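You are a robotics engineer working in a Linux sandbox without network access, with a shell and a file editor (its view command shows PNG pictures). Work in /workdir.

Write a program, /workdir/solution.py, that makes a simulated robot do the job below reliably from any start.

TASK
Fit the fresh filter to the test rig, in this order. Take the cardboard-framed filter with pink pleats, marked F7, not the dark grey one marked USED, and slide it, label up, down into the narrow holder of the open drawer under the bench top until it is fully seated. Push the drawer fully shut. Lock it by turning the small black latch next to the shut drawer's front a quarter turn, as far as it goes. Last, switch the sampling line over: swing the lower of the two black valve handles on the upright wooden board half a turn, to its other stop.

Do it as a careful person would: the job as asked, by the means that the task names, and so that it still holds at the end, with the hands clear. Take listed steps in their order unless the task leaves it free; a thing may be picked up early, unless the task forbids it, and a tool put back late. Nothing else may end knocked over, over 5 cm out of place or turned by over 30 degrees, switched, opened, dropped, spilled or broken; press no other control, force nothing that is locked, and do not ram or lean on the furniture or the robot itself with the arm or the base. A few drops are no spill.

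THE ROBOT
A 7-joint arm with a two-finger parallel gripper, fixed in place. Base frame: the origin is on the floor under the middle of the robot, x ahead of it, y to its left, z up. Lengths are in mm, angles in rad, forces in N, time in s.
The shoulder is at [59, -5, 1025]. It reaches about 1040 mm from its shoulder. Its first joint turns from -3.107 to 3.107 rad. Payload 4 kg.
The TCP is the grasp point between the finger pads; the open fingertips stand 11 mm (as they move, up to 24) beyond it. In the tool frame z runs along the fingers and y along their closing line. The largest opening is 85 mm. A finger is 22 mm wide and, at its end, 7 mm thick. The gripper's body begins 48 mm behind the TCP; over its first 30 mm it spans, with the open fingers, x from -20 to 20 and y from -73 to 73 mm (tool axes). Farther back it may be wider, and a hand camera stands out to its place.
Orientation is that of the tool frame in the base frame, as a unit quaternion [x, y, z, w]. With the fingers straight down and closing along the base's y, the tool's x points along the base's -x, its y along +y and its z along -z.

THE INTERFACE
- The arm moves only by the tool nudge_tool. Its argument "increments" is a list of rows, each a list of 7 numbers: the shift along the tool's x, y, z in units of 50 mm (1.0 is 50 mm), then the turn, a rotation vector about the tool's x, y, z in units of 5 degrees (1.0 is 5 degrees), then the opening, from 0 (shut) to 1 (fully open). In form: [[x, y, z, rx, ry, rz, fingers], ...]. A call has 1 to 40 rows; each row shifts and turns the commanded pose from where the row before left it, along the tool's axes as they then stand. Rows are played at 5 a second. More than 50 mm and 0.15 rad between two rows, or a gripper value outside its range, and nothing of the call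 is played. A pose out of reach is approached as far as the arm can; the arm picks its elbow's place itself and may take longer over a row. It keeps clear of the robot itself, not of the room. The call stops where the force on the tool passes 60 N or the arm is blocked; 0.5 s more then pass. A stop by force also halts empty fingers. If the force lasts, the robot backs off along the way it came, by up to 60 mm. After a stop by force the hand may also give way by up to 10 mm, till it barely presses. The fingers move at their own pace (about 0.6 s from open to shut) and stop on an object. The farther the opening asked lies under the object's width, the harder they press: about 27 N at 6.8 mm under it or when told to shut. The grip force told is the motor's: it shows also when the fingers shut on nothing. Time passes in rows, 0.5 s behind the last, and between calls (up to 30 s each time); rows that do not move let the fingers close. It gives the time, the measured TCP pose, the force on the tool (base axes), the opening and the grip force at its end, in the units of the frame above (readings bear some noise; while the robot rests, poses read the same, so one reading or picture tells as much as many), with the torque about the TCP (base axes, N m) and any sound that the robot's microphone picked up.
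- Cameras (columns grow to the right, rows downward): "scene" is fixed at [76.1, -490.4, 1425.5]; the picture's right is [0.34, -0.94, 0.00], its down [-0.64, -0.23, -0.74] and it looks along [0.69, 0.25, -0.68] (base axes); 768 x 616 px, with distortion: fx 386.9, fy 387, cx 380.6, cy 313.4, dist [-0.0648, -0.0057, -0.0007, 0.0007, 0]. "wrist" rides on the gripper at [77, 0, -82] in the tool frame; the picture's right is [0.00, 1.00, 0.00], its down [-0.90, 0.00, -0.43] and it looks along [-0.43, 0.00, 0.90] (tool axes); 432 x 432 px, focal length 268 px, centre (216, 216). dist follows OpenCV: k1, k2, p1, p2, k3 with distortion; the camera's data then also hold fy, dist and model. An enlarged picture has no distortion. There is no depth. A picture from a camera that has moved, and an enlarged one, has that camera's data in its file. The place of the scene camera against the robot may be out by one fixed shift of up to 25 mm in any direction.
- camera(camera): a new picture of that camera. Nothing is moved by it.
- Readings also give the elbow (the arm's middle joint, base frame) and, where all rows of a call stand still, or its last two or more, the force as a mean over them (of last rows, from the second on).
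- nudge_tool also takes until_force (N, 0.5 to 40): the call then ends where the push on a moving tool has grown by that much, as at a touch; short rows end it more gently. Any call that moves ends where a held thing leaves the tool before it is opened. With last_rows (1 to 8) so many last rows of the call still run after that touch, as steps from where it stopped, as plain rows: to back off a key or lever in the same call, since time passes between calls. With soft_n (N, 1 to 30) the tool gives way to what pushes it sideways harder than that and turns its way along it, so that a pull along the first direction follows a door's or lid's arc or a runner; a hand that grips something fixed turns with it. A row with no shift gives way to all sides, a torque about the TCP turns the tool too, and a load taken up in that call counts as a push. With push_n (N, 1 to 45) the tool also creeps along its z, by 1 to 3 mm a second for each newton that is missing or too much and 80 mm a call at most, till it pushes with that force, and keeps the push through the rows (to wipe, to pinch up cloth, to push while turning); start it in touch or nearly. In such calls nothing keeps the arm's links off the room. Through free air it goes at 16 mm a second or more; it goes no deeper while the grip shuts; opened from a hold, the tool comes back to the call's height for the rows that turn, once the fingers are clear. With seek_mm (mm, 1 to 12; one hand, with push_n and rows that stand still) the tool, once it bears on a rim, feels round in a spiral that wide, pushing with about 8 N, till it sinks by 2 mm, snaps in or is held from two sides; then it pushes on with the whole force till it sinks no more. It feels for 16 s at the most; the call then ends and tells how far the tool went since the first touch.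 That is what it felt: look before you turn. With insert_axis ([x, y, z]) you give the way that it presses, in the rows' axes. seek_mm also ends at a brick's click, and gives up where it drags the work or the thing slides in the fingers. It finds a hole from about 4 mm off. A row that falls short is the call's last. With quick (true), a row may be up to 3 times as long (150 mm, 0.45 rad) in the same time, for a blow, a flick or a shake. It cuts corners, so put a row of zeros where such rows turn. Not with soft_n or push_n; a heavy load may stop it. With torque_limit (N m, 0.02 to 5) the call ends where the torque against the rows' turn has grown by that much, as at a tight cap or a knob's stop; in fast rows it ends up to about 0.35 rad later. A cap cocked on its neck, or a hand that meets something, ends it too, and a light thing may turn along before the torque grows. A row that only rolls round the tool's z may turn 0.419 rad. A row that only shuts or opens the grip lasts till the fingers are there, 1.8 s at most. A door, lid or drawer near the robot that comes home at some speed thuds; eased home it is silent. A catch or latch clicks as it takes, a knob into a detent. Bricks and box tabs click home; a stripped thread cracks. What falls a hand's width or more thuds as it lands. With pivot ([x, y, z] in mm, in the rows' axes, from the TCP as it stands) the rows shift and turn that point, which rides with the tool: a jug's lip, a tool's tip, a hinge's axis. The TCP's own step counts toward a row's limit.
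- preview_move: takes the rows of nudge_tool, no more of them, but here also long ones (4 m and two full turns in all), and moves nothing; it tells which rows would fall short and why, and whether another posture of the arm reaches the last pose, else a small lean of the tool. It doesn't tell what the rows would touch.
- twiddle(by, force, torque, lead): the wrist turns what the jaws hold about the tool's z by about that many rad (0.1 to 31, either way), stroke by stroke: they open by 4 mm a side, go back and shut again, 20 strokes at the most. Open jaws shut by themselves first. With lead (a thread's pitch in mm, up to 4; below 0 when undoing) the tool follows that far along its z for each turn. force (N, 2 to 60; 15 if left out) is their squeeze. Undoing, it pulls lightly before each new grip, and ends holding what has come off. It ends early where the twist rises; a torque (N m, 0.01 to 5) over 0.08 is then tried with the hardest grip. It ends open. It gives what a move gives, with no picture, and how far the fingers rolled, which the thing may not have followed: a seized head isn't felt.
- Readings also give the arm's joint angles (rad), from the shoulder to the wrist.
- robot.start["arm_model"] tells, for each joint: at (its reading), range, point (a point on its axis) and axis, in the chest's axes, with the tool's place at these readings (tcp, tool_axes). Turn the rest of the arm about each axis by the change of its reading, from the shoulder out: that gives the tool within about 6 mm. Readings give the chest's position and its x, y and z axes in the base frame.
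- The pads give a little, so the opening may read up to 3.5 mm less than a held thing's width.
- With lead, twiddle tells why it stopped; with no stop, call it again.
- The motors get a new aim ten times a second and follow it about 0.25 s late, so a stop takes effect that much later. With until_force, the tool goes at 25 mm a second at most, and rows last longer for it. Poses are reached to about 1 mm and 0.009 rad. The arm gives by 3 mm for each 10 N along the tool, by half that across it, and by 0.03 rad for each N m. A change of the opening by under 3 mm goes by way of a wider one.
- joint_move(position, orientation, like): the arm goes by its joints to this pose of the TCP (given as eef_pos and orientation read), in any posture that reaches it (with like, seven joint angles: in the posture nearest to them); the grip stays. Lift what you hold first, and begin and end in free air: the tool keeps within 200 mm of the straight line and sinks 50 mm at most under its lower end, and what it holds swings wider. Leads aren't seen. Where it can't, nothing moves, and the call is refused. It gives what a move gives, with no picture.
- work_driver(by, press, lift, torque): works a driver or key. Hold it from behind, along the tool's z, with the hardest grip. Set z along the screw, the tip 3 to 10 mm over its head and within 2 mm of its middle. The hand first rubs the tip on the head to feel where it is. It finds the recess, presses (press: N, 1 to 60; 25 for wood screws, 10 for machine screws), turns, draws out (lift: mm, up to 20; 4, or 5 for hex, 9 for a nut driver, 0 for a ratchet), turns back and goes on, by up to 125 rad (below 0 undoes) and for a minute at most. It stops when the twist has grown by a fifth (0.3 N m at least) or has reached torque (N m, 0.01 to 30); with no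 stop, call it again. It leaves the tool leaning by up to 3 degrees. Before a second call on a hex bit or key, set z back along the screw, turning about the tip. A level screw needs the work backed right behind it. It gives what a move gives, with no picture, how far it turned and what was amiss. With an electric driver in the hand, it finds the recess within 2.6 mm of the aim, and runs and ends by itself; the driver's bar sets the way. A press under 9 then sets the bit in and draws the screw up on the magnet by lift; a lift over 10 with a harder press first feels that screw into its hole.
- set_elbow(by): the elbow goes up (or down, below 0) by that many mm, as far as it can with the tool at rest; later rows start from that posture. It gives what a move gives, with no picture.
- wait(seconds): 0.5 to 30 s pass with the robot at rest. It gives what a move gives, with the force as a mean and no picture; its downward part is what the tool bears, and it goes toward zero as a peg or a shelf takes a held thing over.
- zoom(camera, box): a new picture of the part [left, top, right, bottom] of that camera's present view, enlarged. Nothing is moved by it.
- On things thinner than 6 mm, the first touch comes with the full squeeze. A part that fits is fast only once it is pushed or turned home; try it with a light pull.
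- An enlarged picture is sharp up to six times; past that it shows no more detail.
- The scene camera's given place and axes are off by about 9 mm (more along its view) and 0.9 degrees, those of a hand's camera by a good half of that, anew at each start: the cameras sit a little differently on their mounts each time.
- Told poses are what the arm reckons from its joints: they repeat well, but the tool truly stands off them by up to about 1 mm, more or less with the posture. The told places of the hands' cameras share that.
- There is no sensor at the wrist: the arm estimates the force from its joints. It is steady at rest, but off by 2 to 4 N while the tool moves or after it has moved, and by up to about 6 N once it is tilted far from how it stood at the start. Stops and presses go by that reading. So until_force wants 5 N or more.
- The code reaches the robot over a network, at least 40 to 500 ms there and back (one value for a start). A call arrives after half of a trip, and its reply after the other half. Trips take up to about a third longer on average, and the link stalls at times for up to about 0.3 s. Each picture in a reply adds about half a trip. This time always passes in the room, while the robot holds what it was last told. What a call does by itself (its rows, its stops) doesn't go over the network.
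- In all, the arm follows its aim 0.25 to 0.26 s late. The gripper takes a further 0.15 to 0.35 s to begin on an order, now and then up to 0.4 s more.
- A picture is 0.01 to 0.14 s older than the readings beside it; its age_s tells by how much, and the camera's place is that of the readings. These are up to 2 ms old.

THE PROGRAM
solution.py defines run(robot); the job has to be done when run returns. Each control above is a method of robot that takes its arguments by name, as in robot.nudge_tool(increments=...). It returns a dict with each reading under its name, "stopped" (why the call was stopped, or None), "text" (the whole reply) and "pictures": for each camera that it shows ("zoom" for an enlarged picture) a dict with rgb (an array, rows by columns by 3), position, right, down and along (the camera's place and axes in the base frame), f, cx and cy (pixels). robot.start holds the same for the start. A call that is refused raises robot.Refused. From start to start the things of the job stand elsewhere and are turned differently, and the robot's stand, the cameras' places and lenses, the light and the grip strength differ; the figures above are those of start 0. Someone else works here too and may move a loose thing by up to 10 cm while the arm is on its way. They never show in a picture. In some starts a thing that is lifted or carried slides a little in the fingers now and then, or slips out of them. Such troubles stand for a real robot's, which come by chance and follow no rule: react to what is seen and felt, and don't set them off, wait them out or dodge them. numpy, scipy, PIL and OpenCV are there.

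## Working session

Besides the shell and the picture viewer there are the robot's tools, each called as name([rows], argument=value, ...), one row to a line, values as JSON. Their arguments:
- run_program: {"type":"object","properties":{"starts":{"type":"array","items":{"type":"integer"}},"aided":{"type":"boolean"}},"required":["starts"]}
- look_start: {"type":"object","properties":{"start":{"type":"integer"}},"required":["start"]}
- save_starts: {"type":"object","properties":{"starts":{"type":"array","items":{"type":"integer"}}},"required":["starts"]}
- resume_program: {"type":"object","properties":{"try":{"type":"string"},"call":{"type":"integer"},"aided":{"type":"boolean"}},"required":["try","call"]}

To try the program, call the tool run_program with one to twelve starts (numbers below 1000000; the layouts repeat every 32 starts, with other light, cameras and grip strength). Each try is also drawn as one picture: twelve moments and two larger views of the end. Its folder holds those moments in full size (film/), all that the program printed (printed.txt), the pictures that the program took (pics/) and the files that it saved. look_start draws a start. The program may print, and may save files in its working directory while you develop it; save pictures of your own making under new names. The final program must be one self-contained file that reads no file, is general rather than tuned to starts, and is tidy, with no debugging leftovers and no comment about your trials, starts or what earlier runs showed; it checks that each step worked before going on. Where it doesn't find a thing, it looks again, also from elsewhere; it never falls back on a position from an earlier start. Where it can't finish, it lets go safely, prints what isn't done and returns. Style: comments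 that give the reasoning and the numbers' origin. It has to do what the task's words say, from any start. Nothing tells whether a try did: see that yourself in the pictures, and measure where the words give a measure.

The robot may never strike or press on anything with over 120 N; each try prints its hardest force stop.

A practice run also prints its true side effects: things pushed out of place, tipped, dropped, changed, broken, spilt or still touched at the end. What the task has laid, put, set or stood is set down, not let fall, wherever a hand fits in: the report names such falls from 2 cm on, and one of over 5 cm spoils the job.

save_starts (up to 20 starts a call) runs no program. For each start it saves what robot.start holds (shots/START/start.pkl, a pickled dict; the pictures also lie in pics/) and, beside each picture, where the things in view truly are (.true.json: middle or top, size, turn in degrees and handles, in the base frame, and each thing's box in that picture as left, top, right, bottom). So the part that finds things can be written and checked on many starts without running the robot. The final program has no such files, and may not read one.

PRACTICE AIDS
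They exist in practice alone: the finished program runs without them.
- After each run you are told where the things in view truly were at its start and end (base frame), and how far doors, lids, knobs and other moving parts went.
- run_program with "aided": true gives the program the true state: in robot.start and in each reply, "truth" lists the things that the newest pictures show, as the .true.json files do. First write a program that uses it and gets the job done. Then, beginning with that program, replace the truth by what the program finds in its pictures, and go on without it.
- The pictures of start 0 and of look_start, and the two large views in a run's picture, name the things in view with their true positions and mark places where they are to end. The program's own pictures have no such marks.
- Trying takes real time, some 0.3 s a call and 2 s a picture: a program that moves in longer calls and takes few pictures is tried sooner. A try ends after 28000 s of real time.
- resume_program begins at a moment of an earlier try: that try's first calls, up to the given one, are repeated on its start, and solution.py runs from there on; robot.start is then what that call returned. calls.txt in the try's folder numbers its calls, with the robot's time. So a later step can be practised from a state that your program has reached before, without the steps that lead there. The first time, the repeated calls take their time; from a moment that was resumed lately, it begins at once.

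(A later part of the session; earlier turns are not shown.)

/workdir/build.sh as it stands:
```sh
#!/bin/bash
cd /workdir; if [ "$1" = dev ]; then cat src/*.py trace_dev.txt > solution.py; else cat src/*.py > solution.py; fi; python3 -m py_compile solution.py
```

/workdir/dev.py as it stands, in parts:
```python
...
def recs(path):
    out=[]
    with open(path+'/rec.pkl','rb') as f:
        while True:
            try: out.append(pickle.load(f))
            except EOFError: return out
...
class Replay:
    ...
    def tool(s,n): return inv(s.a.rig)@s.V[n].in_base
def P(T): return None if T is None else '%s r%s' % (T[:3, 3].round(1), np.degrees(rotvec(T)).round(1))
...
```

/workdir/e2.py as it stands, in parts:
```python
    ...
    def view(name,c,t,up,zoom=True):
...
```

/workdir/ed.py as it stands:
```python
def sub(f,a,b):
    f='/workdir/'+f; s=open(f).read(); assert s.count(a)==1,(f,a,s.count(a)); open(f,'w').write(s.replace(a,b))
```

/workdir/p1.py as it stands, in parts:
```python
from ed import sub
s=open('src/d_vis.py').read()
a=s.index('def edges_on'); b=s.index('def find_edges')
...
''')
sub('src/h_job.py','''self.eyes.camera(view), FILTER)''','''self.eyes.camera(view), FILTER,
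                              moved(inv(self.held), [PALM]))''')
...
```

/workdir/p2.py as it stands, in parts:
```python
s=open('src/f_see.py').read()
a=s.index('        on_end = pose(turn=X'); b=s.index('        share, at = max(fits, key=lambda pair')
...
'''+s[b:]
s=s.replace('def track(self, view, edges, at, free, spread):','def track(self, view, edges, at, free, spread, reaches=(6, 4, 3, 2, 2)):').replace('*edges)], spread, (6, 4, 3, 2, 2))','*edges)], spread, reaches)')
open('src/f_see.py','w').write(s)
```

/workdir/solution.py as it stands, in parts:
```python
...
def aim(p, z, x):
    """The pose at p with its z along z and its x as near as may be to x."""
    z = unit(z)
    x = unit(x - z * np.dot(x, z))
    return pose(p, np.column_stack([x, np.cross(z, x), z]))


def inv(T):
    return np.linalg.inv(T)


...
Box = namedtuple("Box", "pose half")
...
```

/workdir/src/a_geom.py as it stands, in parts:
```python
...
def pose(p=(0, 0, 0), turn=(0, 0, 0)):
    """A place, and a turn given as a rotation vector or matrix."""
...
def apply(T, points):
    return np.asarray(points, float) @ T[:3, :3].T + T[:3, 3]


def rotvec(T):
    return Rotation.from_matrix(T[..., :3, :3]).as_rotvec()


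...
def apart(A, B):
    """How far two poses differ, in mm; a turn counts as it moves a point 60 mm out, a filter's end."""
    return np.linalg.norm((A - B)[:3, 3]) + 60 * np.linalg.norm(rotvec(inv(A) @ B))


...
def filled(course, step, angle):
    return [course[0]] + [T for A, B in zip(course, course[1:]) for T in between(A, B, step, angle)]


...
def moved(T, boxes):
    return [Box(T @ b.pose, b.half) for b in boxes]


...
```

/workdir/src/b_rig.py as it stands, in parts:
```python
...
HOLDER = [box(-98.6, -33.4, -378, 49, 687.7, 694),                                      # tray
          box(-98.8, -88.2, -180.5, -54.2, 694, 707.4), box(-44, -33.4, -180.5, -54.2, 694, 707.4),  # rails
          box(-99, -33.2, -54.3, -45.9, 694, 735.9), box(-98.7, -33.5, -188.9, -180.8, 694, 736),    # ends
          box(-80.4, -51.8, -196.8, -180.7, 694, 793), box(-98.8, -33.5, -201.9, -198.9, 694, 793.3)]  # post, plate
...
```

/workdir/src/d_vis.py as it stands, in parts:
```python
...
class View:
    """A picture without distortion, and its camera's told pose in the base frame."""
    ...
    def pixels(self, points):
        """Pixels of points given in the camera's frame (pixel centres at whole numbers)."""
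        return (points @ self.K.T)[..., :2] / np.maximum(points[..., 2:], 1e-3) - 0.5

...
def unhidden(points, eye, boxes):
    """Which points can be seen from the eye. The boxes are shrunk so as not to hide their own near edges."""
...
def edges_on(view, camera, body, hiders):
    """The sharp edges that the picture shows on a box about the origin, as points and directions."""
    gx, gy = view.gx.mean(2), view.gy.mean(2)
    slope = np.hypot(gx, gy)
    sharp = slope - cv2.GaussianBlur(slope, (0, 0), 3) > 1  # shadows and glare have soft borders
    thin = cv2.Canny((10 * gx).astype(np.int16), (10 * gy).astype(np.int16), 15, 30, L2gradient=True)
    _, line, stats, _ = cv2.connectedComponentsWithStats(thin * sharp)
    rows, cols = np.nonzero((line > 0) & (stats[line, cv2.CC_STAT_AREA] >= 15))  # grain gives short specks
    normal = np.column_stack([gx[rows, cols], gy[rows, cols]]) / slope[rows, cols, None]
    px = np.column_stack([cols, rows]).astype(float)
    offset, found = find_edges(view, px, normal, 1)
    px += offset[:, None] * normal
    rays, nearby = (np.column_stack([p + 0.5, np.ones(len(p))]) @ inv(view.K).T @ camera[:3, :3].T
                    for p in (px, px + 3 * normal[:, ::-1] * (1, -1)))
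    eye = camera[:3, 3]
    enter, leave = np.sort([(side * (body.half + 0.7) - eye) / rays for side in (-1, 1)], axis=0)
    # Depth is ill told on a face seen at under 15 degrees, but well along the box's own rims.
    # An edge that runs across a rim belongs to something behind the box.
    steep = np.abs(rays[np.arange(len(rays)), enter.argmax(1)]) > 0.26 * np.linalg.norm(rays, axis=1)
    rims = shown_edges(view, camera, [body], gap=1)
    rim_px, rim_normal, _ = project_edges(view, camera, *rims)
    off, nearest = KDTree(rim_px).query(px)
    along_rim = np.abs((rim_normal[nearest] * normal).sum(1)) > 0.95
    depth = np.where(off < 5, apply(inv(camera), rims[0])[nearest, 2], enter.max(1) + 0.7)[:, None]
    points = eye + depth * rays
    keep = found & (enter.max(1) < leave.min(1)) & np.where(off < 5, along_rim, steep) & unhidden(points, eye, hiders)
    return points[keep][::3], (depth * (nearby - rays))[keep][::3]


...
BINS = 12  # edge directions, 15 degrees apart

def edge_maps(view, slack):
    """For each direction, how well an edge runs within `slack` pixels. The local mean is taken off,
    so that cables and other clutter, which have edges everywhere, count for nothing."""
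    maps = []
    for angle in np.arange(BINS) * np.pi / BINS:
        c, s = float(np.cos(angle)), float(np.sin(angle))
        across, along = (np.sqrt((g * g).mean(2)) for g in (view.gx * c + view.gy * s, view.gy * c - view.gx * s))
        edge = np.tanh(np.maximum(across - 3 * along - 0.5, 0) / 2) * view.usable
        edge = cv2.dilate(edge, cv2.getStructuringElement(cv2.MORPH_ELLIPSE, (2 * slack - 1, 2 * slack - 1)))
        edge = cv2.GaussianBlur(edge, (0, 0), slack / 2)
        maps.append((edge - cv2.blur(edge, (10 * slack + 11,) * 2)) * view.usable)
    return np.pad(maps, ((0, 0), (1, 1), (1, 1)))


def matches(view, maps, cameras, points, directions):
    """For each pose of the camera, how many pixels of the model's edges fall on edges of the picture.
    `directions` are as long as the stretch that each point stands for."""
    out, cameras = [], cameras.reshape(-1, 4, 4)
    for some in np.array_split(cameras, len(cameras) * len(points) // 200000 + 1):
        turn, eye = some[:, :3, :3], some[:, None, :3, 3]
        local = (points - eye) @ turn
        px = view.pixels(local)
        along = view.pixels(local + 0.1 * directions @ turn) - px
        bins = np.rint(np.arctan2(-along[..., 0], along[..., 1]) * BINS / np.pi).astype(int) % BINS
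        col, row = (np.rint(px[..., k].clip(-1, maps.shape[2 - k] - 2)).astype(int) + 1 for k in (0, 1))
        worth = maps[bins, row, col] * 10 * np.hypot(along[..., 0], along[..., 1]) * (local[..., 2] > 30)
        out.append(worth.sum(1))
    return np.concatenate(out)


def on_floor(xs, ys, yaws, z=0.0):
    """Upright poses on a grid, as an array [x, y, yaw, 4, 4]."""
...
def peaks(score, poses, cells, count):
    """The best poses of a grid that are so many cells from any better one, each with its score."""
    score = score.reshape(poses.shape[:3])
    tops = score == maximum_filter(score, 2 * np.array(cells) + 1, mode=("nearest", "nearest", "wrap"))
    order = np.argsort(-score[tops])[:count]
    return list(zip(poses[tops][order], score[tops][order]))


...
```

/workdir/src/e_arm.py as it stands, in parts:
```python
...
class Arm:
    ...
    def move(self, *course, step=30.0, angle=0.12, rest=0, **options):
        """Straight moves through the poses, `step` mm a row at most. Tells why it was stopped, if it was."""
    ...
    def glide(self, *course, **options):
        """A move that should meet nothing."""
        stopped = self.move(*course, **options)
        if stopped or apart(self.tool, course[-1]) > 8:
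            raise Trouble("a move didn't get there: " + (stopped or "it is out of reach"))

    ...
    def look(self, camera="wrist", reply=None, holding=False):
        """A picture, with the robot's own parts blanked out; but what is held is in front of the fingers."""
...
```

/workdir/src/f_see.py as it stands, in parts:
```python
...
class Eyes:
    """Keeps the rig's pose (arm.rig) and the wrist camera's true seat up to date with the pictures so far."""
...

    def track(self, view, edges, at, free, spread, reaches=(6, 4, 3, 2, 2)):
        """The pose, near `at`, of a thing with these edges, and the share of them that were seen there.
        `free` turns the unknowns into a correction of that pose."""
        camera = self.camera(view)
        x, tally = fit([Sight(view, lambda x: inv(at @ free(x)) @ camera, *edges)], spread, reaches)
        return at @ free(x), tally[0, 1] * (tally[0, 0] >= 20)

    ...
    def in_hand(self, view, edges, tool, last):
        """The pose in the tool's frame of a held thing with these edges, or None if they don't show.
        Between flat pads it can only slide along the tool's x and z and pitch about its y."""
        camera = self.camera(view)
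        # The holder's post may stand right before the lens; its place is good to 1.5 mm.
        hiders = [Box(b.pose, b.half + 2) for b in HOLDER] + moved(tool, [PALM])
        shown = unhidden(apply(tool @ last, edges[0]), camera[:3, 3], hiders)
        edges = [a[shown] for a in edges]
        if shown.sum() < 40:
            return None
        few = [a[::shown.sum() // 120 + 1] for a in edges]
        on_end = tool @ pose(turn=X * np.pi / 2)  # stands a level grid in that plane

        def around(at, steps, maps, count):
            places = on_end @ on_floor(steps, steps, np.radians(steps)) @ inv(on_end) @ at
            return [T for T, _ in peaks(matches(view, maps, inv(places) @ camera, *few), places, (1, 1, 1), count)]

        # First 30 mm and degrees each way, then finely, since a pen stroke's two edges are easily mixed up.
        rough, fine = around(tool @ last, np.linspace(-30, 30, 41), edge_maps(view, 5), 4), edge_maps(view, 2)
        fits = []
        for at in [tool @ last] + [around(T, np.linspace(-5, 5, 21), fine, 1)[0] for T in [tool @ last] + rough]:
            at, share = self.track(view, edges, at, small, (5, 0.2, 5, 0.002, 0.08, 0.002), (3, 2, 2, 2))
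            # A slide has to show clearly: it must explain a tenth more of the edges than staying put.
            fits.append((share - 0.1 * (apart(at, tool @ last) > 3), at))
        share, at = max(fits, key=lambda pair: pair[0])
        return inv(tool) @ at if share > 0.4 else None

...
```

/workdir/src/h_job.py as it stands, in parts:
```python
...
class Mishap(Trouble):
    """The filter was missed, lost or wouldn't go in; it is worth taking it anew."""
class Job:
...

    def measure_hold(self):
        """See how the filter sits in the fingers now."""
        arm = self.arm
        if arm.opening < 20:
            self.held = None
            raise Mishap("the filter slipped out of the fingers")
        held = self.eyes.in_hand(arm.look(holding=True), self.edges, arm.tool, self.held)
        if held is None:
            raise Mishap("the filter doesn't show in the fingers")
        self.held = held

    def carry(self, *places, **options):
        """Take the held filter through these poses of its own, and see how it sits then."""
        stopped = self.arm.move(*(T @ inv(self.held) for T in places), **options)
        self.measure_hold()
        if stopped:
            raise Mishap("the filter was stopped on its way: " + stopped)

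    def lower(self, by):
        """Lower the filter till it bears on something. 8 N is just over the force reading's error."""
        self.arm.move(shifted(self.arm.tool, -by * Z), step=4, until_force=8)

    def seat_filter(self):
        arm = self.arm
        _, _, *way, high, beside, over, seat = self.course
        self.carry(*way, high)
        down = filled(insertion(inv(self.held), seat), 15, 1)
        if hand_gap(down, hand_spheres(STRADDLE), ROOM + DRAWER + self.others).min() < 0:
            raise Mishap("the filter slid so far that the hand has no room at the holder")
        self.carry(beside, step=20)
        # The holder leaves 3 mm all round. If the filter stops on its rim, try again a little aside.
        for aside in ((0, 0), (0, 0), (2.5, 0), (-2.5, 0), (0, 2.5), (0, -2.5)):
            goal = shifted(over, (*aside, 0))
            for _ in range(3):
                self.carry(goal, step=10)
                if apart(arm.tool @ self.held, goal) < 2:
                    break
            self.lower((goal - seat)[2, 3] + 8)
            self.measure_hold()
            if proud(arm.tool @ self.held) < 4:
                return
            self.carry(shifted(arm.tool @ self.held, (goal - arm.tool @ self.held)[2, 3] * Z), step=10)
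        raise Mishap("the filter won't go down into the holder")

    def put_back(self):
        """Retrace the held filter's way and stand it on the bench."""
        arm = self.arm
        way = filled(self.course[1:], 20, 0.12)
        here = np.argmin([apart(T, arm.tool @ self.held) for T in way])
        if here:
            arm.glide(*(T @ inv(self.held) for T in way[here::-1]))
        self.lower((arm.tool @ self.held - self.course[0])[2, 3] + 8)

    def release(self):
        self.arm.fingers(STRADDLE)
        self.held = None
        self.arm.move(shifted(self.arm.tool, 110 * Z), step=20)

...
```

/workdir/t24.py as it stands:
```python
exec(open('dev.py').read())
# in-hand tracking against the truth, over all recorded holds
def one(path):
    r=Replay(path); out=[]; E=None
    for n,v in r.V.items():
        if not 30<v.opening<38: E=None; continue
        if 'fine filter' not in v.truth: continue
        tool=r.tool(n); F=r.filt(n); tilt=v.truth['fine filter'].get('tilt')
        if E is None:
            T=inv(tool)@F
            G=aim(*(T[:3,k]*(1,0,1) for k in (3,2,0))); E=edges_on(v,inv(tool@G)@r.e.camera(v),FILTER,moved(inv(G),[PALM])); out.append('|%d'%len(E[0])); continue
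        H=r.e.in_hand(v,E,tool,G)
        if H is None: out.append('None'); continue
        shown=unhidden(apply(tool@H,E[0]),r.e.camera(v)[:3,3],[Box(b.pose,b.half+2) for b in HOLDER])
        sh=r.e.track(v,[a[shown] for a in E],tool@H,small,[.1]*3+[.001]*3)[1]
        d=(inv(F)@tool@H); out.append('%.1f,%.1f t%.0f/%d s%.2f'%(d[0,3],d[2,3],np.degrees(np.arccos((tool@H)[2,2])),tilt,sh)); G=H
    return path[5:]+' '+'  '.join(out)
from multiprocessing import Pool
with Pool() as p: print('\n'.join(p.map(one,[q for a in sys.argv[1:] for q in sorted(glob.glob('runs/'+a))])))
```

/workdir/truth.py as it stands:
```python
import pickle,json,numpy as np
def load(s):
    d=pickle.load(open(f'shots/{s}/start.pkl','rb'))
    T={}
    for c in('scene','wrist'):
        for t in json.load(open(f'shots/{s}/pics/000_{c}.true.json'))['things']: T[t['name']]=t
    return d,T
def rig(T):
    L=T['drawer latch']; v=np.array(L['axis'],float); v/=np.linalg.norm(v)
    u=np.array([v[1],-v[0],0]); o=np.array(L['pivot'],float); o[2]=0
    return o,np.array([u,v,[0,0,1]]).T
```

```bash
cd /workdir && cat > t30.py <<'E'
exec(open('dev.py').read())
C=pickle.load(open('holds.pkl','rb'))
def mk(c):
    v=View.__new__(View); v.__dict__=c['view']; e=Eyes.__new__(Eyes); e.camera=lambda view:c['cam']; return v,e
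def one(c):
    v,e=mk(c); base=pose(c['F'][:3,3],(c['tool']@c['G'])[:3,:3]); out=[]
    sh=unhidden(apply(base,c['E'][0]),c['cam'][:3,3],[Box(b.pose,b.half+2) for b in HOLDER]+moved(c['tool'],[PALM])); E=[a[sh] for a in c['E']]
    for y,z,p in itertools.product((-1,0,1),(-2,0,2),(-.04,0,.04)):
        at=base@pose((0,y,z),Y*p)
        for _ in range(2): at,s=e.track(v,E,at,small,(5,1,5,0.005,0.08,0.005))
        out.append((s,at))
    return max(out,key=lambda o:o[0])
from multiprocessing import Pool
with Pool() as p: R=p.map(one,C)
for c,(s,at) in zip(C,R):
    c['best']=at; c['share']=s
    d=inv(c['tool']@c['G'])@at
    if s<0.85 or abs(d[1,3])>.8: print(c['name'],P(d),round(s,2),(inv(c['F'])@at)[:3,3].round(1))
pickle.dump(C,open('holds.pkl','wb'))
D=np.array([[*(inv(c['tool']@c['G'])@c['best'])[:3,3],*np.degrees(rotvec(inv(c['tool']@c['G'])@c['best']))] for c in C]); print(D.std(0),np.abs(D).max(0))
E
time python3 t30.py
```

```text
011_start10#25 [-0.1  0.   0.1] r[-0.  0.  0.] 0.84 [-0.1  0.1  0. ]
011_start10#70 [-0.2 -0.2 -4.8] r[0.4 3.7 0.1] 0.84 [0.  0.1 2.2]
011_start10#72 [-1.6 -1.3 -9.3] r[0.3 4.9 0. ] 0.8 [-0.1  0.1 -0.3]
011_start10#74 [ -0.3  -0.5 -11.9] r[0.2 2.5 0. ] 0.58 [ 1.8 -0.  -2.1]
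011_start10#76 [ -0.2  -0.5 -11.9] r[0.2 2.5 0. ] 0.59 [ 1.7 -1.  -2.4]
011_start10#78 [ -0.6  -0.3 -11.5] r[-0.  -0.2 -0. ] 0.34 [ 1.  -0.2 -2.1]
011_start10#80 [ -0.2  -0.5 -11.5] r[ 0.2  2.6 -0. ] 0.61 [ 1.4 -0.3 -2.5]
011_start17#19 [ 0.1 -0.7 -1.6] r[ 0.  -1.2 -0.2] 0.85 [ 0.1 -0.4  0.9]
011_start17#23 [-0.4 -1.  -1.5] r[ 0.  -1.2 -0.1] 0.85 [ 0.1 -0.8  1.2]
011_start5#21 [ 0.8  0.9 -0.4] r[-0.1  0.  -0.2] 0.97 [-0.3  0.5  0.3]
011_start7#22 [0.4 1.2 0.7] r[-0.1 -0.5  0.2] 0.9 [-0.3  1.2  0.8]
011_start7#24 [-0.1  0.9  0.6] r[-0.1  0.1  0. ] 0.92 [-0.6  1.1  0.1]
011_start7#26 [0.3 1.3 0.5] r[-0.  -0.2  0.1] 0.89 [-0.7  0.7  0.2]
011_start7#28 [0.2 0.8 0.2] r[-0.  -0.2  0.1] 0.91 [-1.   1.3  0. ]
010_start2#34 [-0.   1.2 -0.3] r[-0.1 -0.7 -0.1] 0.87 [-0.6  0.4 -0.1]
[0.58 0.44 3.41 0.09 0.83 0.1 ] [ 1.75  1.29 16.24  0.37  4.85  0.26]
real	1m35.281s
user	3m3.672s
sys	0m3.017s
```

```bash
cd /workdir && cat > p3.py <<'E'
from ed import sub
sub('src/d_vis.py','''def edge_maps(view, slack):
    """For each direction, how well an edge runs within `slack` pixels. The local mean is taken off,
    so that cables and other clutter, which have edges everywhere, count for nothing."""
    maps = []
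    for angle in np.arange(BINS) * np.pi / BINS:
        c, s = float(np.cos(angle)), float(np.sin(angle))
        across, along = (np.sqrt((g * g).mean(2)) for g in (view.gx * c + view.gy * s, view.gy * c - view.gx * s))
        edge = np.tanh(np.maximum(across - 3 * along - 0.5, 0) / 2) * view.usable
''','''def edge_maps(view, slack, sided=False):
    """For each direction, how well an edge runs within `slack` pixels; if `sided`, with its light side one way.
    The local mean is taken off, so that cables and other clutter, which have edges everywhere, count for nothing."""
    maps = []
    for angle in np.arange(BINS * (1 + sided)) * np.pi / BINS:
        c, s = float(np.cos(angle)), float(np.sin(angle))
        rise = view.gx * c + view.gy * s
        across, along = (np.sqrt((g * g).mean(2)) for g in (rise, view.gy * c - view.gx * s))
        edge = np.tanh(np.maximum((rise.mean(2) if sided else across) - 3 * along - 0.5, 0) / 2) * view.usable
''')
sub('src/d_vis.py','.astype(int) % BINS','.astype(int) % len(maps)')
sub('src/d_vis.py','px + 3 * normal[:, ::-1] * (1, -1)))','px + 3 * normal[:, ::-1] * (-1, 1)))')
E
python3 p3.py
cat > t31.py <<'E'
exec(open('dev.py').read())
C=[c for c in pickle.load(open('holds.pkl','rb')) if c['share']>0.7]
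def mk(c):
    v=View.__new__(View); v.__dict__=c['view']; e=Eyes.__new__(Eyes); e.camera=lambda view:c['cam']; return v,e
def in_hand(self, view, edges, tool, last, M, mode):
        camera = self.camera(view)
        hiders = [Box(b.pose, b.half + 2) for b in HOLDER] + moved(tool, [PALM])
        shown = unhidden(apply(tool @ last, edges[0]), camera[:3, 3], hiders)
        edges = [a[shown] for a in edges]
        few = [a[::shown.sum() // 120 + 1] for a in edges]
        on_end = tool @ pose(turn=X * np.pi / 2)
        def around(at, steps, maps, count, z=0):
            places = on_end @ on_floor(steps, steps, np.radians(steps), z) @ inv(on_end) @ at
            return peaks(matches(view, maps, inv(places) @ camera, *few), places, (1, 1, 1), count)
        fits=[]
        if mode=='A':
            for at in [tool@last]+[T for T,_ in around(tool@last,np.linspace(-30,30,41),M[5,False],5)]:
                for _ in range(2): at, share = self.track(view, edges, at, small, (5, 0.2, 5, 0.002, 0.08, 0.002))
                fits.append((share - 0.1 * (apart(at, tool @ last) > 3), at))
        if mode=='B':
            rough=[T for T,_ in around(tool@last,np.linspace(-30,30,41),M[5,True],3)]
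            for at in [tool@last]+[max((around(T,np.linspace(-4,4,13),M[3,True],1,y)[0] for y in (-1.5,-.75,0,.75,1.5)),key=lambda p:p[1])[0] for T in [tool@last]+rough]:
                at, share = self.track(view, edges, at, small, (5, 0.5, 5, 0.002, 0.08, 0.002),(3,2,2,2))
                fits.append((share - 0.1 * (apart(at, tool @ last) > 3), at))
        if mode=='C':
            rough=[T for T,_ in around(tool@last,np.linspace(-30,30,41),M[5,True],3)]
            for at in [T@pose(y*Y) for T in [tool@last]+rough for y in (-1,0,1)]:
                at, share = self.track(view, edges, at, small, (5, 0.5, 5, 0.002, 0.08, 0.002),(5,4,3,2,2))
                fits.append((share - 0.1 * (apart(at, tool @ last) > 3), at))
        return max(fits, key=lambda pair: pair[0])
modes=sys.argv[1]
def one(k):
    c=C[k]; v,e=mk(c); rng=np.random.default_rng(k); out=[]; E=(c['E'][0],-c['E'][1])
    M={(s,sd):edge_maps(v,s,sd) for s,sd in ((5,False),(5,True),(3,True))}
    G=inv(c['tool'])@c['best']; G0=aim(*(G[:3,k]*(1,0,1) for k in (3,2,0)))
    for size in (0,3,12):
        last=pose((rng.uniform(-size,size)*.5,0,rng.uniform(-size*.3,size)),Y*np.radians(rng.uniform(-size,size)))@G0
        for m in modes:
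            t=time.time(); s,at=in_hand(e,v,E,c['tool'],last,M,m); out.append((apart(at,c['best']),s,time.time()-t))
    return np.reshape(out,(3,len(modes),3))
from multiprocessing import Pool
with Pool() as p: R=np.array(p.map(one,range(len(C))))
for j,m in enumerate(modes):
    print(m,'fail>2.5',(R[:,:,j,0]>2.5).sum(0),'>5',(R[:,:,j,0]>5).sum(0),'median',np.median(R[:,:,j,0],0),'t',R[:,:,j,2].mean().round(2))
    for k,i in zip(*np.nonzero(R[:,:,j,0]>2.5)): print('    ',C[k]['name'],i,R[k,i,j,:2],round(C[k]['share'],2))
E
time python3 t31.py ABC
```

```text
A fail>2.5 [3 6 5] >5 [1 2 4] median [0.24 0.26 0.28] t 0.95
     011_start10#25 2 [12.55  0.38] 0.84
     011_start10#51 1 [2.91 0.66] 0.87
     011_start10#51 2 [9.45 0.88] 0.87
     011_start10#72 0 [3.07 0.57] 0.8
     011_start10#72 1 [6.32 0.55] 0.8
     011_start10#72 2 [7.07 0.54] 0.8
     011_start6#18 1 [2.57 0.76] 0.86
     011_start7#22 1 [3.73 0.56] 0.9
     011_start7#22 2 [3.81 0.56] 0.9
     011_start7#26 0 [5.26 0.53] 0.89
     011_start7#26 1 [6.34 0.43] 0.89
     010_start1#27 2 [7.42 0.59] 0.96
     010_start2#34 0 [4.37 0.59] 0.87
     010_start2#34 1 [4.44 0.55] 0.87
B fail>2.5 [1 0 4] >5 [0 0 3] median [0.23 0.23 0.26] t 0.99
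     011_start10#25 2 [11.1   0.35] 0.84
     011_start10#51 2 [24.49  0.7 ] 0.87
     011_start10#72 0 [2.69 0.8 ] 0.8
     011_start10#72 2 [4.17 0.67] 0.8
     011_start17#19 2 [8.44 0.62] 0.85
C fail>2.5 [0 3 3] >5 [0 0 2] median [0.22 0.27 0.27] t 0.94
     011_start10#25 2 [5.56 0.38] 0.84
     011_start10#51 1 [4.84 0.65] 0.87
     011_start10#51 2 [24.47  0.7 ] 0.87
     011_start10#72 1 [2.74 0.71] 0.8
     011_start10#72 2 [4.19 0.61] 0.8
     011_start6#18 1 [2.55 0.76] 0.86
real	7m57.672s
user	14m57.870s
sys	0m1.944s
```

```bash
cd /workdir && cat > p4.py <<'E'
s=open('src/f_see.py').read()
a=s.index('        few = [a[::shown'); b=s.index('        share, at = max(fits, key=lambda pair')
s=s[:a]+'''        on_end = tool @ pose(turn=X * np.pi / 2)  # stands a level grid in that plane
        steps = np.linspace(-30, 30, 41)          # mm, and degrees
        places = on_end @ on_floor(steps, steps, np.radians(steps)) @ inv(on_end) @ tool @ last
        few = (a[::shown.sum() // 120 + 1] for a in edges)
        score = matches(view, edge_maps(view, 5, sided=True), inv(places) @ camera, *few)
        fits = []
        # The fingers also give sideways by about a millimetre, which is four pixels so near.
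        for T, y in itertools.product([tool @ last] + [T for T, _ in peaks(score, places, (1, 1, 1), 3)], (-1, 0, 1)):
            at, share = self.track(view, edges, T @ pose(y * Y), small, (5, 0.5, 5, 0.002, 0.08, 0.002))
            # A slide has to show clearly: it must explain a tenth more of the edges than staying put.
            fits.append((share - 0.1 * (apart(at, tool @ last) > 3), at))
'''+s[b:]
s=s.replace('def track(self, view, edges, at, free, spread, reaches=(6, 4, 3, 2, 2)):','def track(self, view, edges, at, free, spread):').replace('*edges)], spread, reaches)','*edges)], spread, (6, 4, 3, 2, 2))')
open('src/f_see.py','w').write(s)
E
python3 p4.py && time python3 t24.py '011_*' '010_*' '009_start3'; cat runs/011_start10/log.txt | cut -c1-220 | tail -60
```

```text
011_start10 |716  0.6,-0.3 t8/8 s0.95  -0.8,0.4 t0/0 s0.87  0.1,0.5 t0/0 s0.90  0.0,-0.2 t0/0 s0.89  -0.1,0.0 t0/0 s0.84  |692  -1.2,-0.5 t8/9 s0.99  -1.2,-0.0 t0/1 s0.94  -0.4,-0.5 t0/1 s0.94  -1.1,-0.2 t0/0 s0.94  -0.9,-0.3 t0/0 s0.87  |647  -0.2,0.2 t8/7 s0.93  0.3,2.6 t4/3 s0.81  0.2,-0.2 t1/1 s0.73  -0.1,1.8 t1/1 s0.76  0.2,1.7 t0/0 s0.77  19.9,0.6 t3/0 s0.34  0.8,0.3 t1/0 s0.73
011_start11 |607  -0.3,-0.1 t0/0 s0.98  -0.8,0.6 t0/0 s0.87  0.2,0.1 t0/0 s0.88  0.2,0.6 t0/0 s0.86  -0.8,0.2 t0/0 s0.86
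011_start12 |481  0.2,1.1 t14/13 s1.00  -0.6,0.8 t0/1 s0.97  -0.7,0.0 t0/1 s0.96  -1.1,0.7 t0/1 s0.97  -1.0,0.6 t1/0 s0.96
011_start13 |595  -0.0,-0.1 t0/0 s0.91  |599  0.4,0.4 t0/0 s0.99  -0.5,-0.0 t0/0 s0.88  -0.5,0.3 t0/0 s0.88  0.0,0.4 t0/0 s0.87  -0.3,0.2 t0/0 s0.90
011_start14 |467  0.3,-0.4 t0/0 s1.00  -0.9,-0.5 t0/1 s0.91  -0.9,-0.9 t0/1 s0.93  -0.9,-0.1 t0/1 s0.92  -2.1,-0.4 t1/0 s0.91
011_start17 |479  0.4,0.1 t8/7 s1.00  0.1,0.8 t1/1 s0.85  -0.4,1.2 t4/4 s0.89  0.2,1.3 t1/1 s0.85  0.2,1.2 t3/3 s0.91  -0.2,1.3 t3/3 s0.90  -0.2,1.4 t0/1 s0.88  0.4,0.9 t1/0 s0.87
011_start29 |672  0.1,0.4 t14/15 s0.96  0.6,0.4 t0/1 s0.90  0.3,0.7 t1/1 s0.92  0.3,0.2 t0/1 s0.90  0.4,0.7 t0/1 s0.89
011_start5 |508  -0.1,-0.5 t0/1 s1.00  -0.0,0.6 t0/1 s0.92  -0.0,0.2 t0/1 s0.97  -0.3,0.3 t0/1 s0.97  -0.4,0.7 t0/0 s0.96
011_start6 |570  0.2,0.4 t0/0 s0.99  2.8,-0.8 t0/0 s0.86  2.5,0.1 t0/1 s0.86  2.3,-0.3 t0/1 s0.87  2.9,-0.1 t0/0 s0.86
011_start7 |521  -0.2,-0.0 t0/0 s0.99  -1.5,0.7 t1/1 s0.87  -0.6,0.1 t0/1 s0.91  -0.9,0.2 t0/1 s0.90  -1.4,0.1 t0/0 s0.88
011_start8 |431  -0.5,-0.4 t0/0 s1.00  0.2,0.1 t1/0 s0.94  0.2,0.5 t0/0 s0.94  0.5,-0.3 t0/0 s0.94  0.7,0.5 t1/0 s0.92
011_start9 |521  -0.5,-0.3 t0/0 s0.98  -0.3,-0.3 t0/0 s0.96  -0.1,-0.0 t0/0 s0.96  0.1,-0.1 t0/1 s0.95  -0.2,0.5 t0/0 s0.94
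010_start1 |479  0.3,-0.2 t0/0 s0.99  0.7,0.1 t1/0 s0.95  0.5,0.2 t0/0 s0.93  0.4,-0.2 t1/1 s0.93  0.6,0.8 t1/1 s0.97
010_start17 
010_start2 |587  -1.1,0.4 t8/7 s0.98  -1.1,-0.3 t1/1 s0.87  -0.9,0.4 t0/1 s0.88  -1.2,-0.2 t0/1 s0.88  -1.0,-0.0 t0/0 s0.85
010_start22 |423  0.3,0.4 t8/7 s0.99  0.3,0.3 t0/0 s0.95  0.9,-0.2 t0/0 s0.94  0.1,0.8 t0/0 s0.96  -0.2,0.5 t1/0 s0.99
010_start29 
010_start4 |505  -0.2,-0.5 t14/15 s1.00  0.7,-0.2 t1/1 s0.94  0.8,0.3 t1/0 s0.96  1.6,0.6 t0/0 s0.94  1.5,0.5 t0/0 s0.96
009_start3 |481  -0.4,0.3 t1/1 s0.99  0.4,-0.1 t2/2 s1.00  0.0,0.1 t2/2 s0.99  0.7,0.5 t3/3 s1.00  -0.3,-0.0 t2/2 s0.99  0.5,0.3 t1/1 s0.98
  #46 nudge 7 t118 [ -65.4 -105.4  834. ] F [ 0.1  1.7 -0.5] op 35.9  
  #47 camera
in_hand moved [0.5 0.1 0.2] r[-0.1 -0.1  0. ] at [ -65.3 -105.2  799.4] r[  0.2  -0.3 -89.7] TRUE [ -65.4 -104.6  800. ] r[ -0.  -0. -90.] tilt 1
  #48 nudge 2 t120 [ -66.4 -117.4  831.5] F [ 0.   1.8 -1.1] op 35.9  
  #49 camera
in_hand moved [-0.5  0.3 -0.1] r[-0.1  0.1  0.1] at [ -66.4 -116.7  796.7] r[ -0.3   0.2 -89.7] TRUE [ -66.1 -116.6  797. ] r[ -0.  -0. -90.] tilt 0
  #50 nudge 15 t125 [ -66.  -117.2  779.4] F [ 0.6  1.8 -0.5] op 35.9  stopped in row 15: the force on the tool changed by as much as was ask
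  #51 camera
in_hand None
TROUBLE the filter doesn't show in the fingers
  #52 nudge 33 t133 [ 127.4   75.4 1006.7] F [-0.9  2.2 -2.4] op 35.9  
  #53 nudge 8 t135 [126.6  74.8 993. ] F [-0.4  3.4 -0.5] op 35.9  stopped in row 8: the force on the tool changed by as much as was aske
  #54 nudge 2 t136 [127.3  75.2 992.9] F [ 0.   3.7 -1.1] op 52.1  
  #55 nudge 6 t139 [ 125.2   73.6 1092.6] F [-0.3  3.5 -1.4] op 52.1  
  #56 nudge 2 t141 [ 125.2   73.6 1092.8] F [-0.3  3.5 -1.5] op 84.8  
  #57 joint 0 t144 [-131.7  -47.3 1196.5] F [ 0.8  1.6 -1. ] op 84.8  
go cpu39 201 ways; cost 0.7  q [-0.96, 0.5, 0.35, 0.76, -0.37, 1.73, -2.32]
  #58 camera
learn ('[ 294.8 -600.3    0. ] r[  -0.   -0. -135.]', '[ 0.7 -4.7  5.9] r[ 0.1 -0.7  0.5]')
labels {} TRUE [139.  84. 950.] r[  0.   0. -64.] tilt 0
  #59 joint 0 t149 [ 100.6 -110.5 1157.5] F [ 0.1  2.3 -1.4] op 84.8  
go cpu42 158 ways; cost 0.8  q [-1.3, 0.47, 0.56, 1.04, -0.63, 1.43, -2.14]
  #60 camera
learn ('[ 294.7 -600.2    0. ] r[  -0.   -0. -135.]', '[ 0.7 -4.7  5.9] r[ 0.1 -0.7  0.5]')
labels {'F7': '[139.5  83.3 950. ] r[  0.   0. -64.]', 'USED': '[238.9  86.4 950. ] r[ 0.   0.  89.8]'} TRUE [139.   84.1 950. ] r[  0.   0. -64.] tilt 0
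  #61 nudge 2 t153 [ 100.2 -110.3 1157.5] F [ 0.2  2.2 -1.4] op 52.1  
  #62 joint 0 t157 [ 149.9   37.8 1060.5] F [ 1.1  2.1 -1.6] op 52.1  
go cpu46 48 ways; cost 4.1 [ 0.  0. 34.] r[173.9   0.  -46.6] q [-1.42, 0.95, 0.53, 0.48, -0.91, 1.51, -1.8]
  #63 camera
labels {'F7': '[139.3  84.8 950. ] r[  0.    0.  -63.6]', 'USED': '[238.4  88.3 950. ] r[ 0.  0. 90.]'} TRUE [139.   84.1 950. ] r[  0.   0. -64.] tilt 0
  #64 nudge 22 t164 [127.9  80.6 986.2] F [ 0.2  3.  -1.8] op 52.1  
  #65 nudge 2 t166 [127.9  80.5 986.3] F [-0.5  3.  -1.6] op 35.9  
  #66 camera
  #67 nudge 3 t168 [ 128.3   80.2 1005.8] F [-0.1  2.6 -2.9] op 35.9  
  #68 camera
in_hand moved [ 0.  -0.  -0.4] r[ 0.  0. -0.] at [133.2  81.2 971.1] r[  7.2  -4.4 -63.3] TRUE [134.   80.6 971. ] r[  0.   0. -63.] tilt 7
  #69 nudge 15 t172 [ -65.2 -104.3  953.5] F [ 1.1  2.  -2.4] op 35.9  
  #70 camera
in_hand moved [ 0.3  0.  -3.8] r[0.  4.2 0. ] at [ -65.2 -105.8  914.7] r[  3.5   3.3 -90.1] TRUE [ -65.4 -106.   912. ] r[ -0.  -0. -90.] tilt 3
  #71 nudge 6 t175 [ -65.8 -101.   837.5] F [ 0.9  2.6 -0.1] op 35.9  
  #72 camera
in_hand moved [ 0.9 -0.1 -2.3] r[ 0.   1.8 -0. ] at [ -65.6 -106.2  796.5] r[  2.    1.4 -89.8] TRUE [ -66.9 -104.6  794. ] r[ -0.  -0. -90.] tilt 1
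  #73 nudge 1 t177 [ -66.3 -110.9  837.8] F [ 0.9  1.8 -0.9] op 35.9  
  #74 camera
in_hand moved [-1.7 -0.1 -1.9] r[ 0.  -1.1 -0. ] at [ -66.5 -116.1  795.2] r[ -1.1  -1.  -89.8] TRUE [ -66.9 -115.9  794. ] r[ -0.  -0. -90.] tilt 1
  #75 nudge 1 t179 [ -66.4 -112.3  839.7] F [ 1.5  2.3 -1.7] op 35.9  
  #76 camera
in_hand moved [-0.3 -0.   0. ] r[ 0.1  0.2 -0. ] at [ -66.8 -116.4  797. ] r[ -0.2   0.2 -90.4] TRUE [ -66.1 -116.7  796. ] r[ -0.  -0. -90.] tilt 0
  #77 nudge 15 t184 [ -65.1 -112.6  788.7] F [1.  1.6 0.4] op 35.9  stopped in row 15: the force on the tool changed by as much as was ask
  #78 camera
in_hand moved [ 1.4  0.  16. ] r[-0.  26.2 -0. ] at [ -65.4 -118.1  762. ] r[ 20.5  20.5 -88.8] TRUE [ -65.4 -117.4  745. ] r[ -0.  -0. -90.] tilt 0
proud 43.9
  #79 nudge 4 t186 [ -66.4 -112.6  823.2] F [ 0.   2.  -2.5] op 35.9  
  #80 camera
in_hand None
TROUBLE the filter doesn't show in the fingers
  #81 nudge 34 t194 [120.5 -38.3 993.8] F [ -3.7 -10.5   3.7] op 35.9  
TROUBLE a move didn't get there: it is out of reach
  #82 nudge 10 t195 [118.3 -29.  994.7] F [ -3.8 -12.4   6.3] op 35.9  
TROUBLE a move didn't get there: it is out of reach
real	1m29.247s
user	2m52.590s
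sys	0m1.101s
```

```bash
cd /workdir && cat > p5.py <<'E'
from ed import sub
sub('src/f_see.py','''        edges = [a[shown] for a in edges]
        if shown.sum() < 40:
            return None
''','''        if shown.mean() < 0.5:
            return last
        edges = [a[shown] for a in edges]
''')
sub('src/h_job.py','''            self.lower((goal - seat)[2, 3] + 8)
            self.measure_hold()
            if proud''','''            self.lower((goal - seat)[2, 3] + 8)
            if proud''')
s=open('src/h_job.py').read()
a=s.index('    def measure_hold'); b=s.index('    def lower')
s=s[:a]+'''    def measure_hold(self):
        """See how the filter sits in the fingers now. Tells whether it showed there."""
        arm = self.arm
        if arm.opening < 20:
            self.held = None
            return False
        held = self.eyes.in_hand(arm.look(holding=True), self.edges, arm.tool, self.held)
        self.held = self.held if held is None else held
        return held is not None

    def carry(self, *places, **options):
        """Take the held filter through these poses of its own, and see how it sits then."""
        stopped = self.arm.move(*(T @ inv(self.held) for T in places), **options)
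        if not self.measure_hold():
            raise Mishap("the filter slipped in the fingers, or out of them")
        if stopped:
            raise Mishap("the filter was stopped on its way: " + stopped)

'''+s[b:]
a=s.index('    def put_back'); b=s.index('    def release')
s=s[:a]+'''    def put_back(self):
        """Retrace the held filter's way in short legs, seeing after each how it sits, and stand it on the bench."""
        arm = self.arm
        way = filled(self.course[1:], 20, 0.12)
        back = way[:np.argmin([apart(T, arm.tool @ self.held) for T in way])][::-1]
        for k in range(0, len(back), 8):
            arm.glide(*(T @ inv(self.held) for T in back[k:k + 8]))
            self.measure_hold()
            if self.held is None:
                return
        self.lower((arm.tool @ self.held - self.course[0])[2, 3] + 8)

'''+s[b:]
open('src/h_job.py','w').write(s)
E
python3 p5.py && ./build.sh dev && cat > t32.py <<'E'
exec(open('dev.py').read())
# when did loose things move, by the truth?
for p in [q for a in sys.argv[1:] for q in sorted(glob.glob('runs/'+a))]:
    try: R=recs(p)
    except Exception: continue
    last={}; out=[]; names=set()
    for i,(n,k,r) in enumerate(R):
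        for t in r.get('truth') or []:
            c=t.get('centre') or t.get('top') or t.get('pivot')
            if c is None: continue
            names.add(t['name']); c=np.array(c)
            if t['name'] in last:
                j,c0=last[t['name']]
                held=any(20<x[2].get('opening',85)<45 or x[2].get('opening',85)<5 for x in R[j:i+1])
                if np.linalg.norm(c-c0)>6 and not (held and t['name'] in('fine filter',)) and 'drawer' not in t['name'] and 'holder' not in t['name']: out.append('%s #%d-%d %s'%(t['name'],j,i,c-c0))
            last[t['name']]=i,c
    print(p[5:],out)
print(names)
E
python3 t32.py '00[6-9]*' '01*'
```

```text
008_start1 []
008_start12 []
008_start17 []
008_start21 []
008_start22 []
008_start29 []
008_start4 []
008_start8 []
009_start1 []
009_start2 []
009_start3 ['lower sample valve #63-64 [-19.   1.  -2.]']
010_start1 ['lower sample valve #66-67 [-13.  15.  -2.]']
010_start17 []
010_start2 ['lower sample valve #69-70 [-13.  14.  -2.]']
010_start22 ['lower sample valve #58-59 [-13.  13.  -3.]']
010_start29 []
010_start4 ['fine filter #13-14 [ 1. -8.  2.]', 'lower sample valve #60-61 [-18.   2.   0.]', 'upper pressure valve #60-61 [2. 6. 3.]', 'upstream pressure tube #60-61 [2. 7. 0.]']
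011_start10 []
011_start11 ['lower sample valve #58-59 [-13.  15.  -3.]']
011_start12 ['fine filter #12-13 [ 2. -9.  2.]', 'lower sample valve #60-61 [-20.   2.  -3.]']
011_start13 ['lower sample valve #74-75 [-13.  16.  -2.]']
011_start14 ['lower sample valve #66-67 [ 2. 20.  0.]', 'upper pressure valve #66-67 [6. 0. 2.]', 'upstream pressure tube #66-67 [ 7. -1.  0.]']
011_start17 ['lower sample valve #67-68 [-13.  13.  -2.]']
011_start29 ['fine filter #16-17 [-8. -4.  2.]', 'lower sample valve #63-64 [-12.  14.  -1.]']
011_start5 ['lower sample valve #57-58 [-13.  13.  -3.]']
011_start6 ['lower sample valve #59-60 [-19.   0.  -2.]']
011_start7 ['lower sample valve #60-61 [ 2. 20. -2.]']
011_start8 ['lower sample valve #59-60 [-20.   1.  -3.]']
011_start9 ['lower sample valve #67-68 [-12.  13.   0.]']
{'board earth lead', 'downstream probe stand', 'downstream probe carriage', 'drawer latch', 'holder in the filter drawer', 'upstream probe stand', 'upstream sample tube', 'downstream pressure tube', 'diluter tube', 'lower sample valve', 'valve board', 'downstream clamp knob', 'downstream sample tube', 'upstream pressure tube', 'filter drawer', 'upstream clamp knob', 'downstream earth clip', 'clogged filter', 'memory card', 'fine filter', 'port cap', 'valve earth lead', 'downstream earth lead', 'upper pressure valve', 'upstream probe carriage'}
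```

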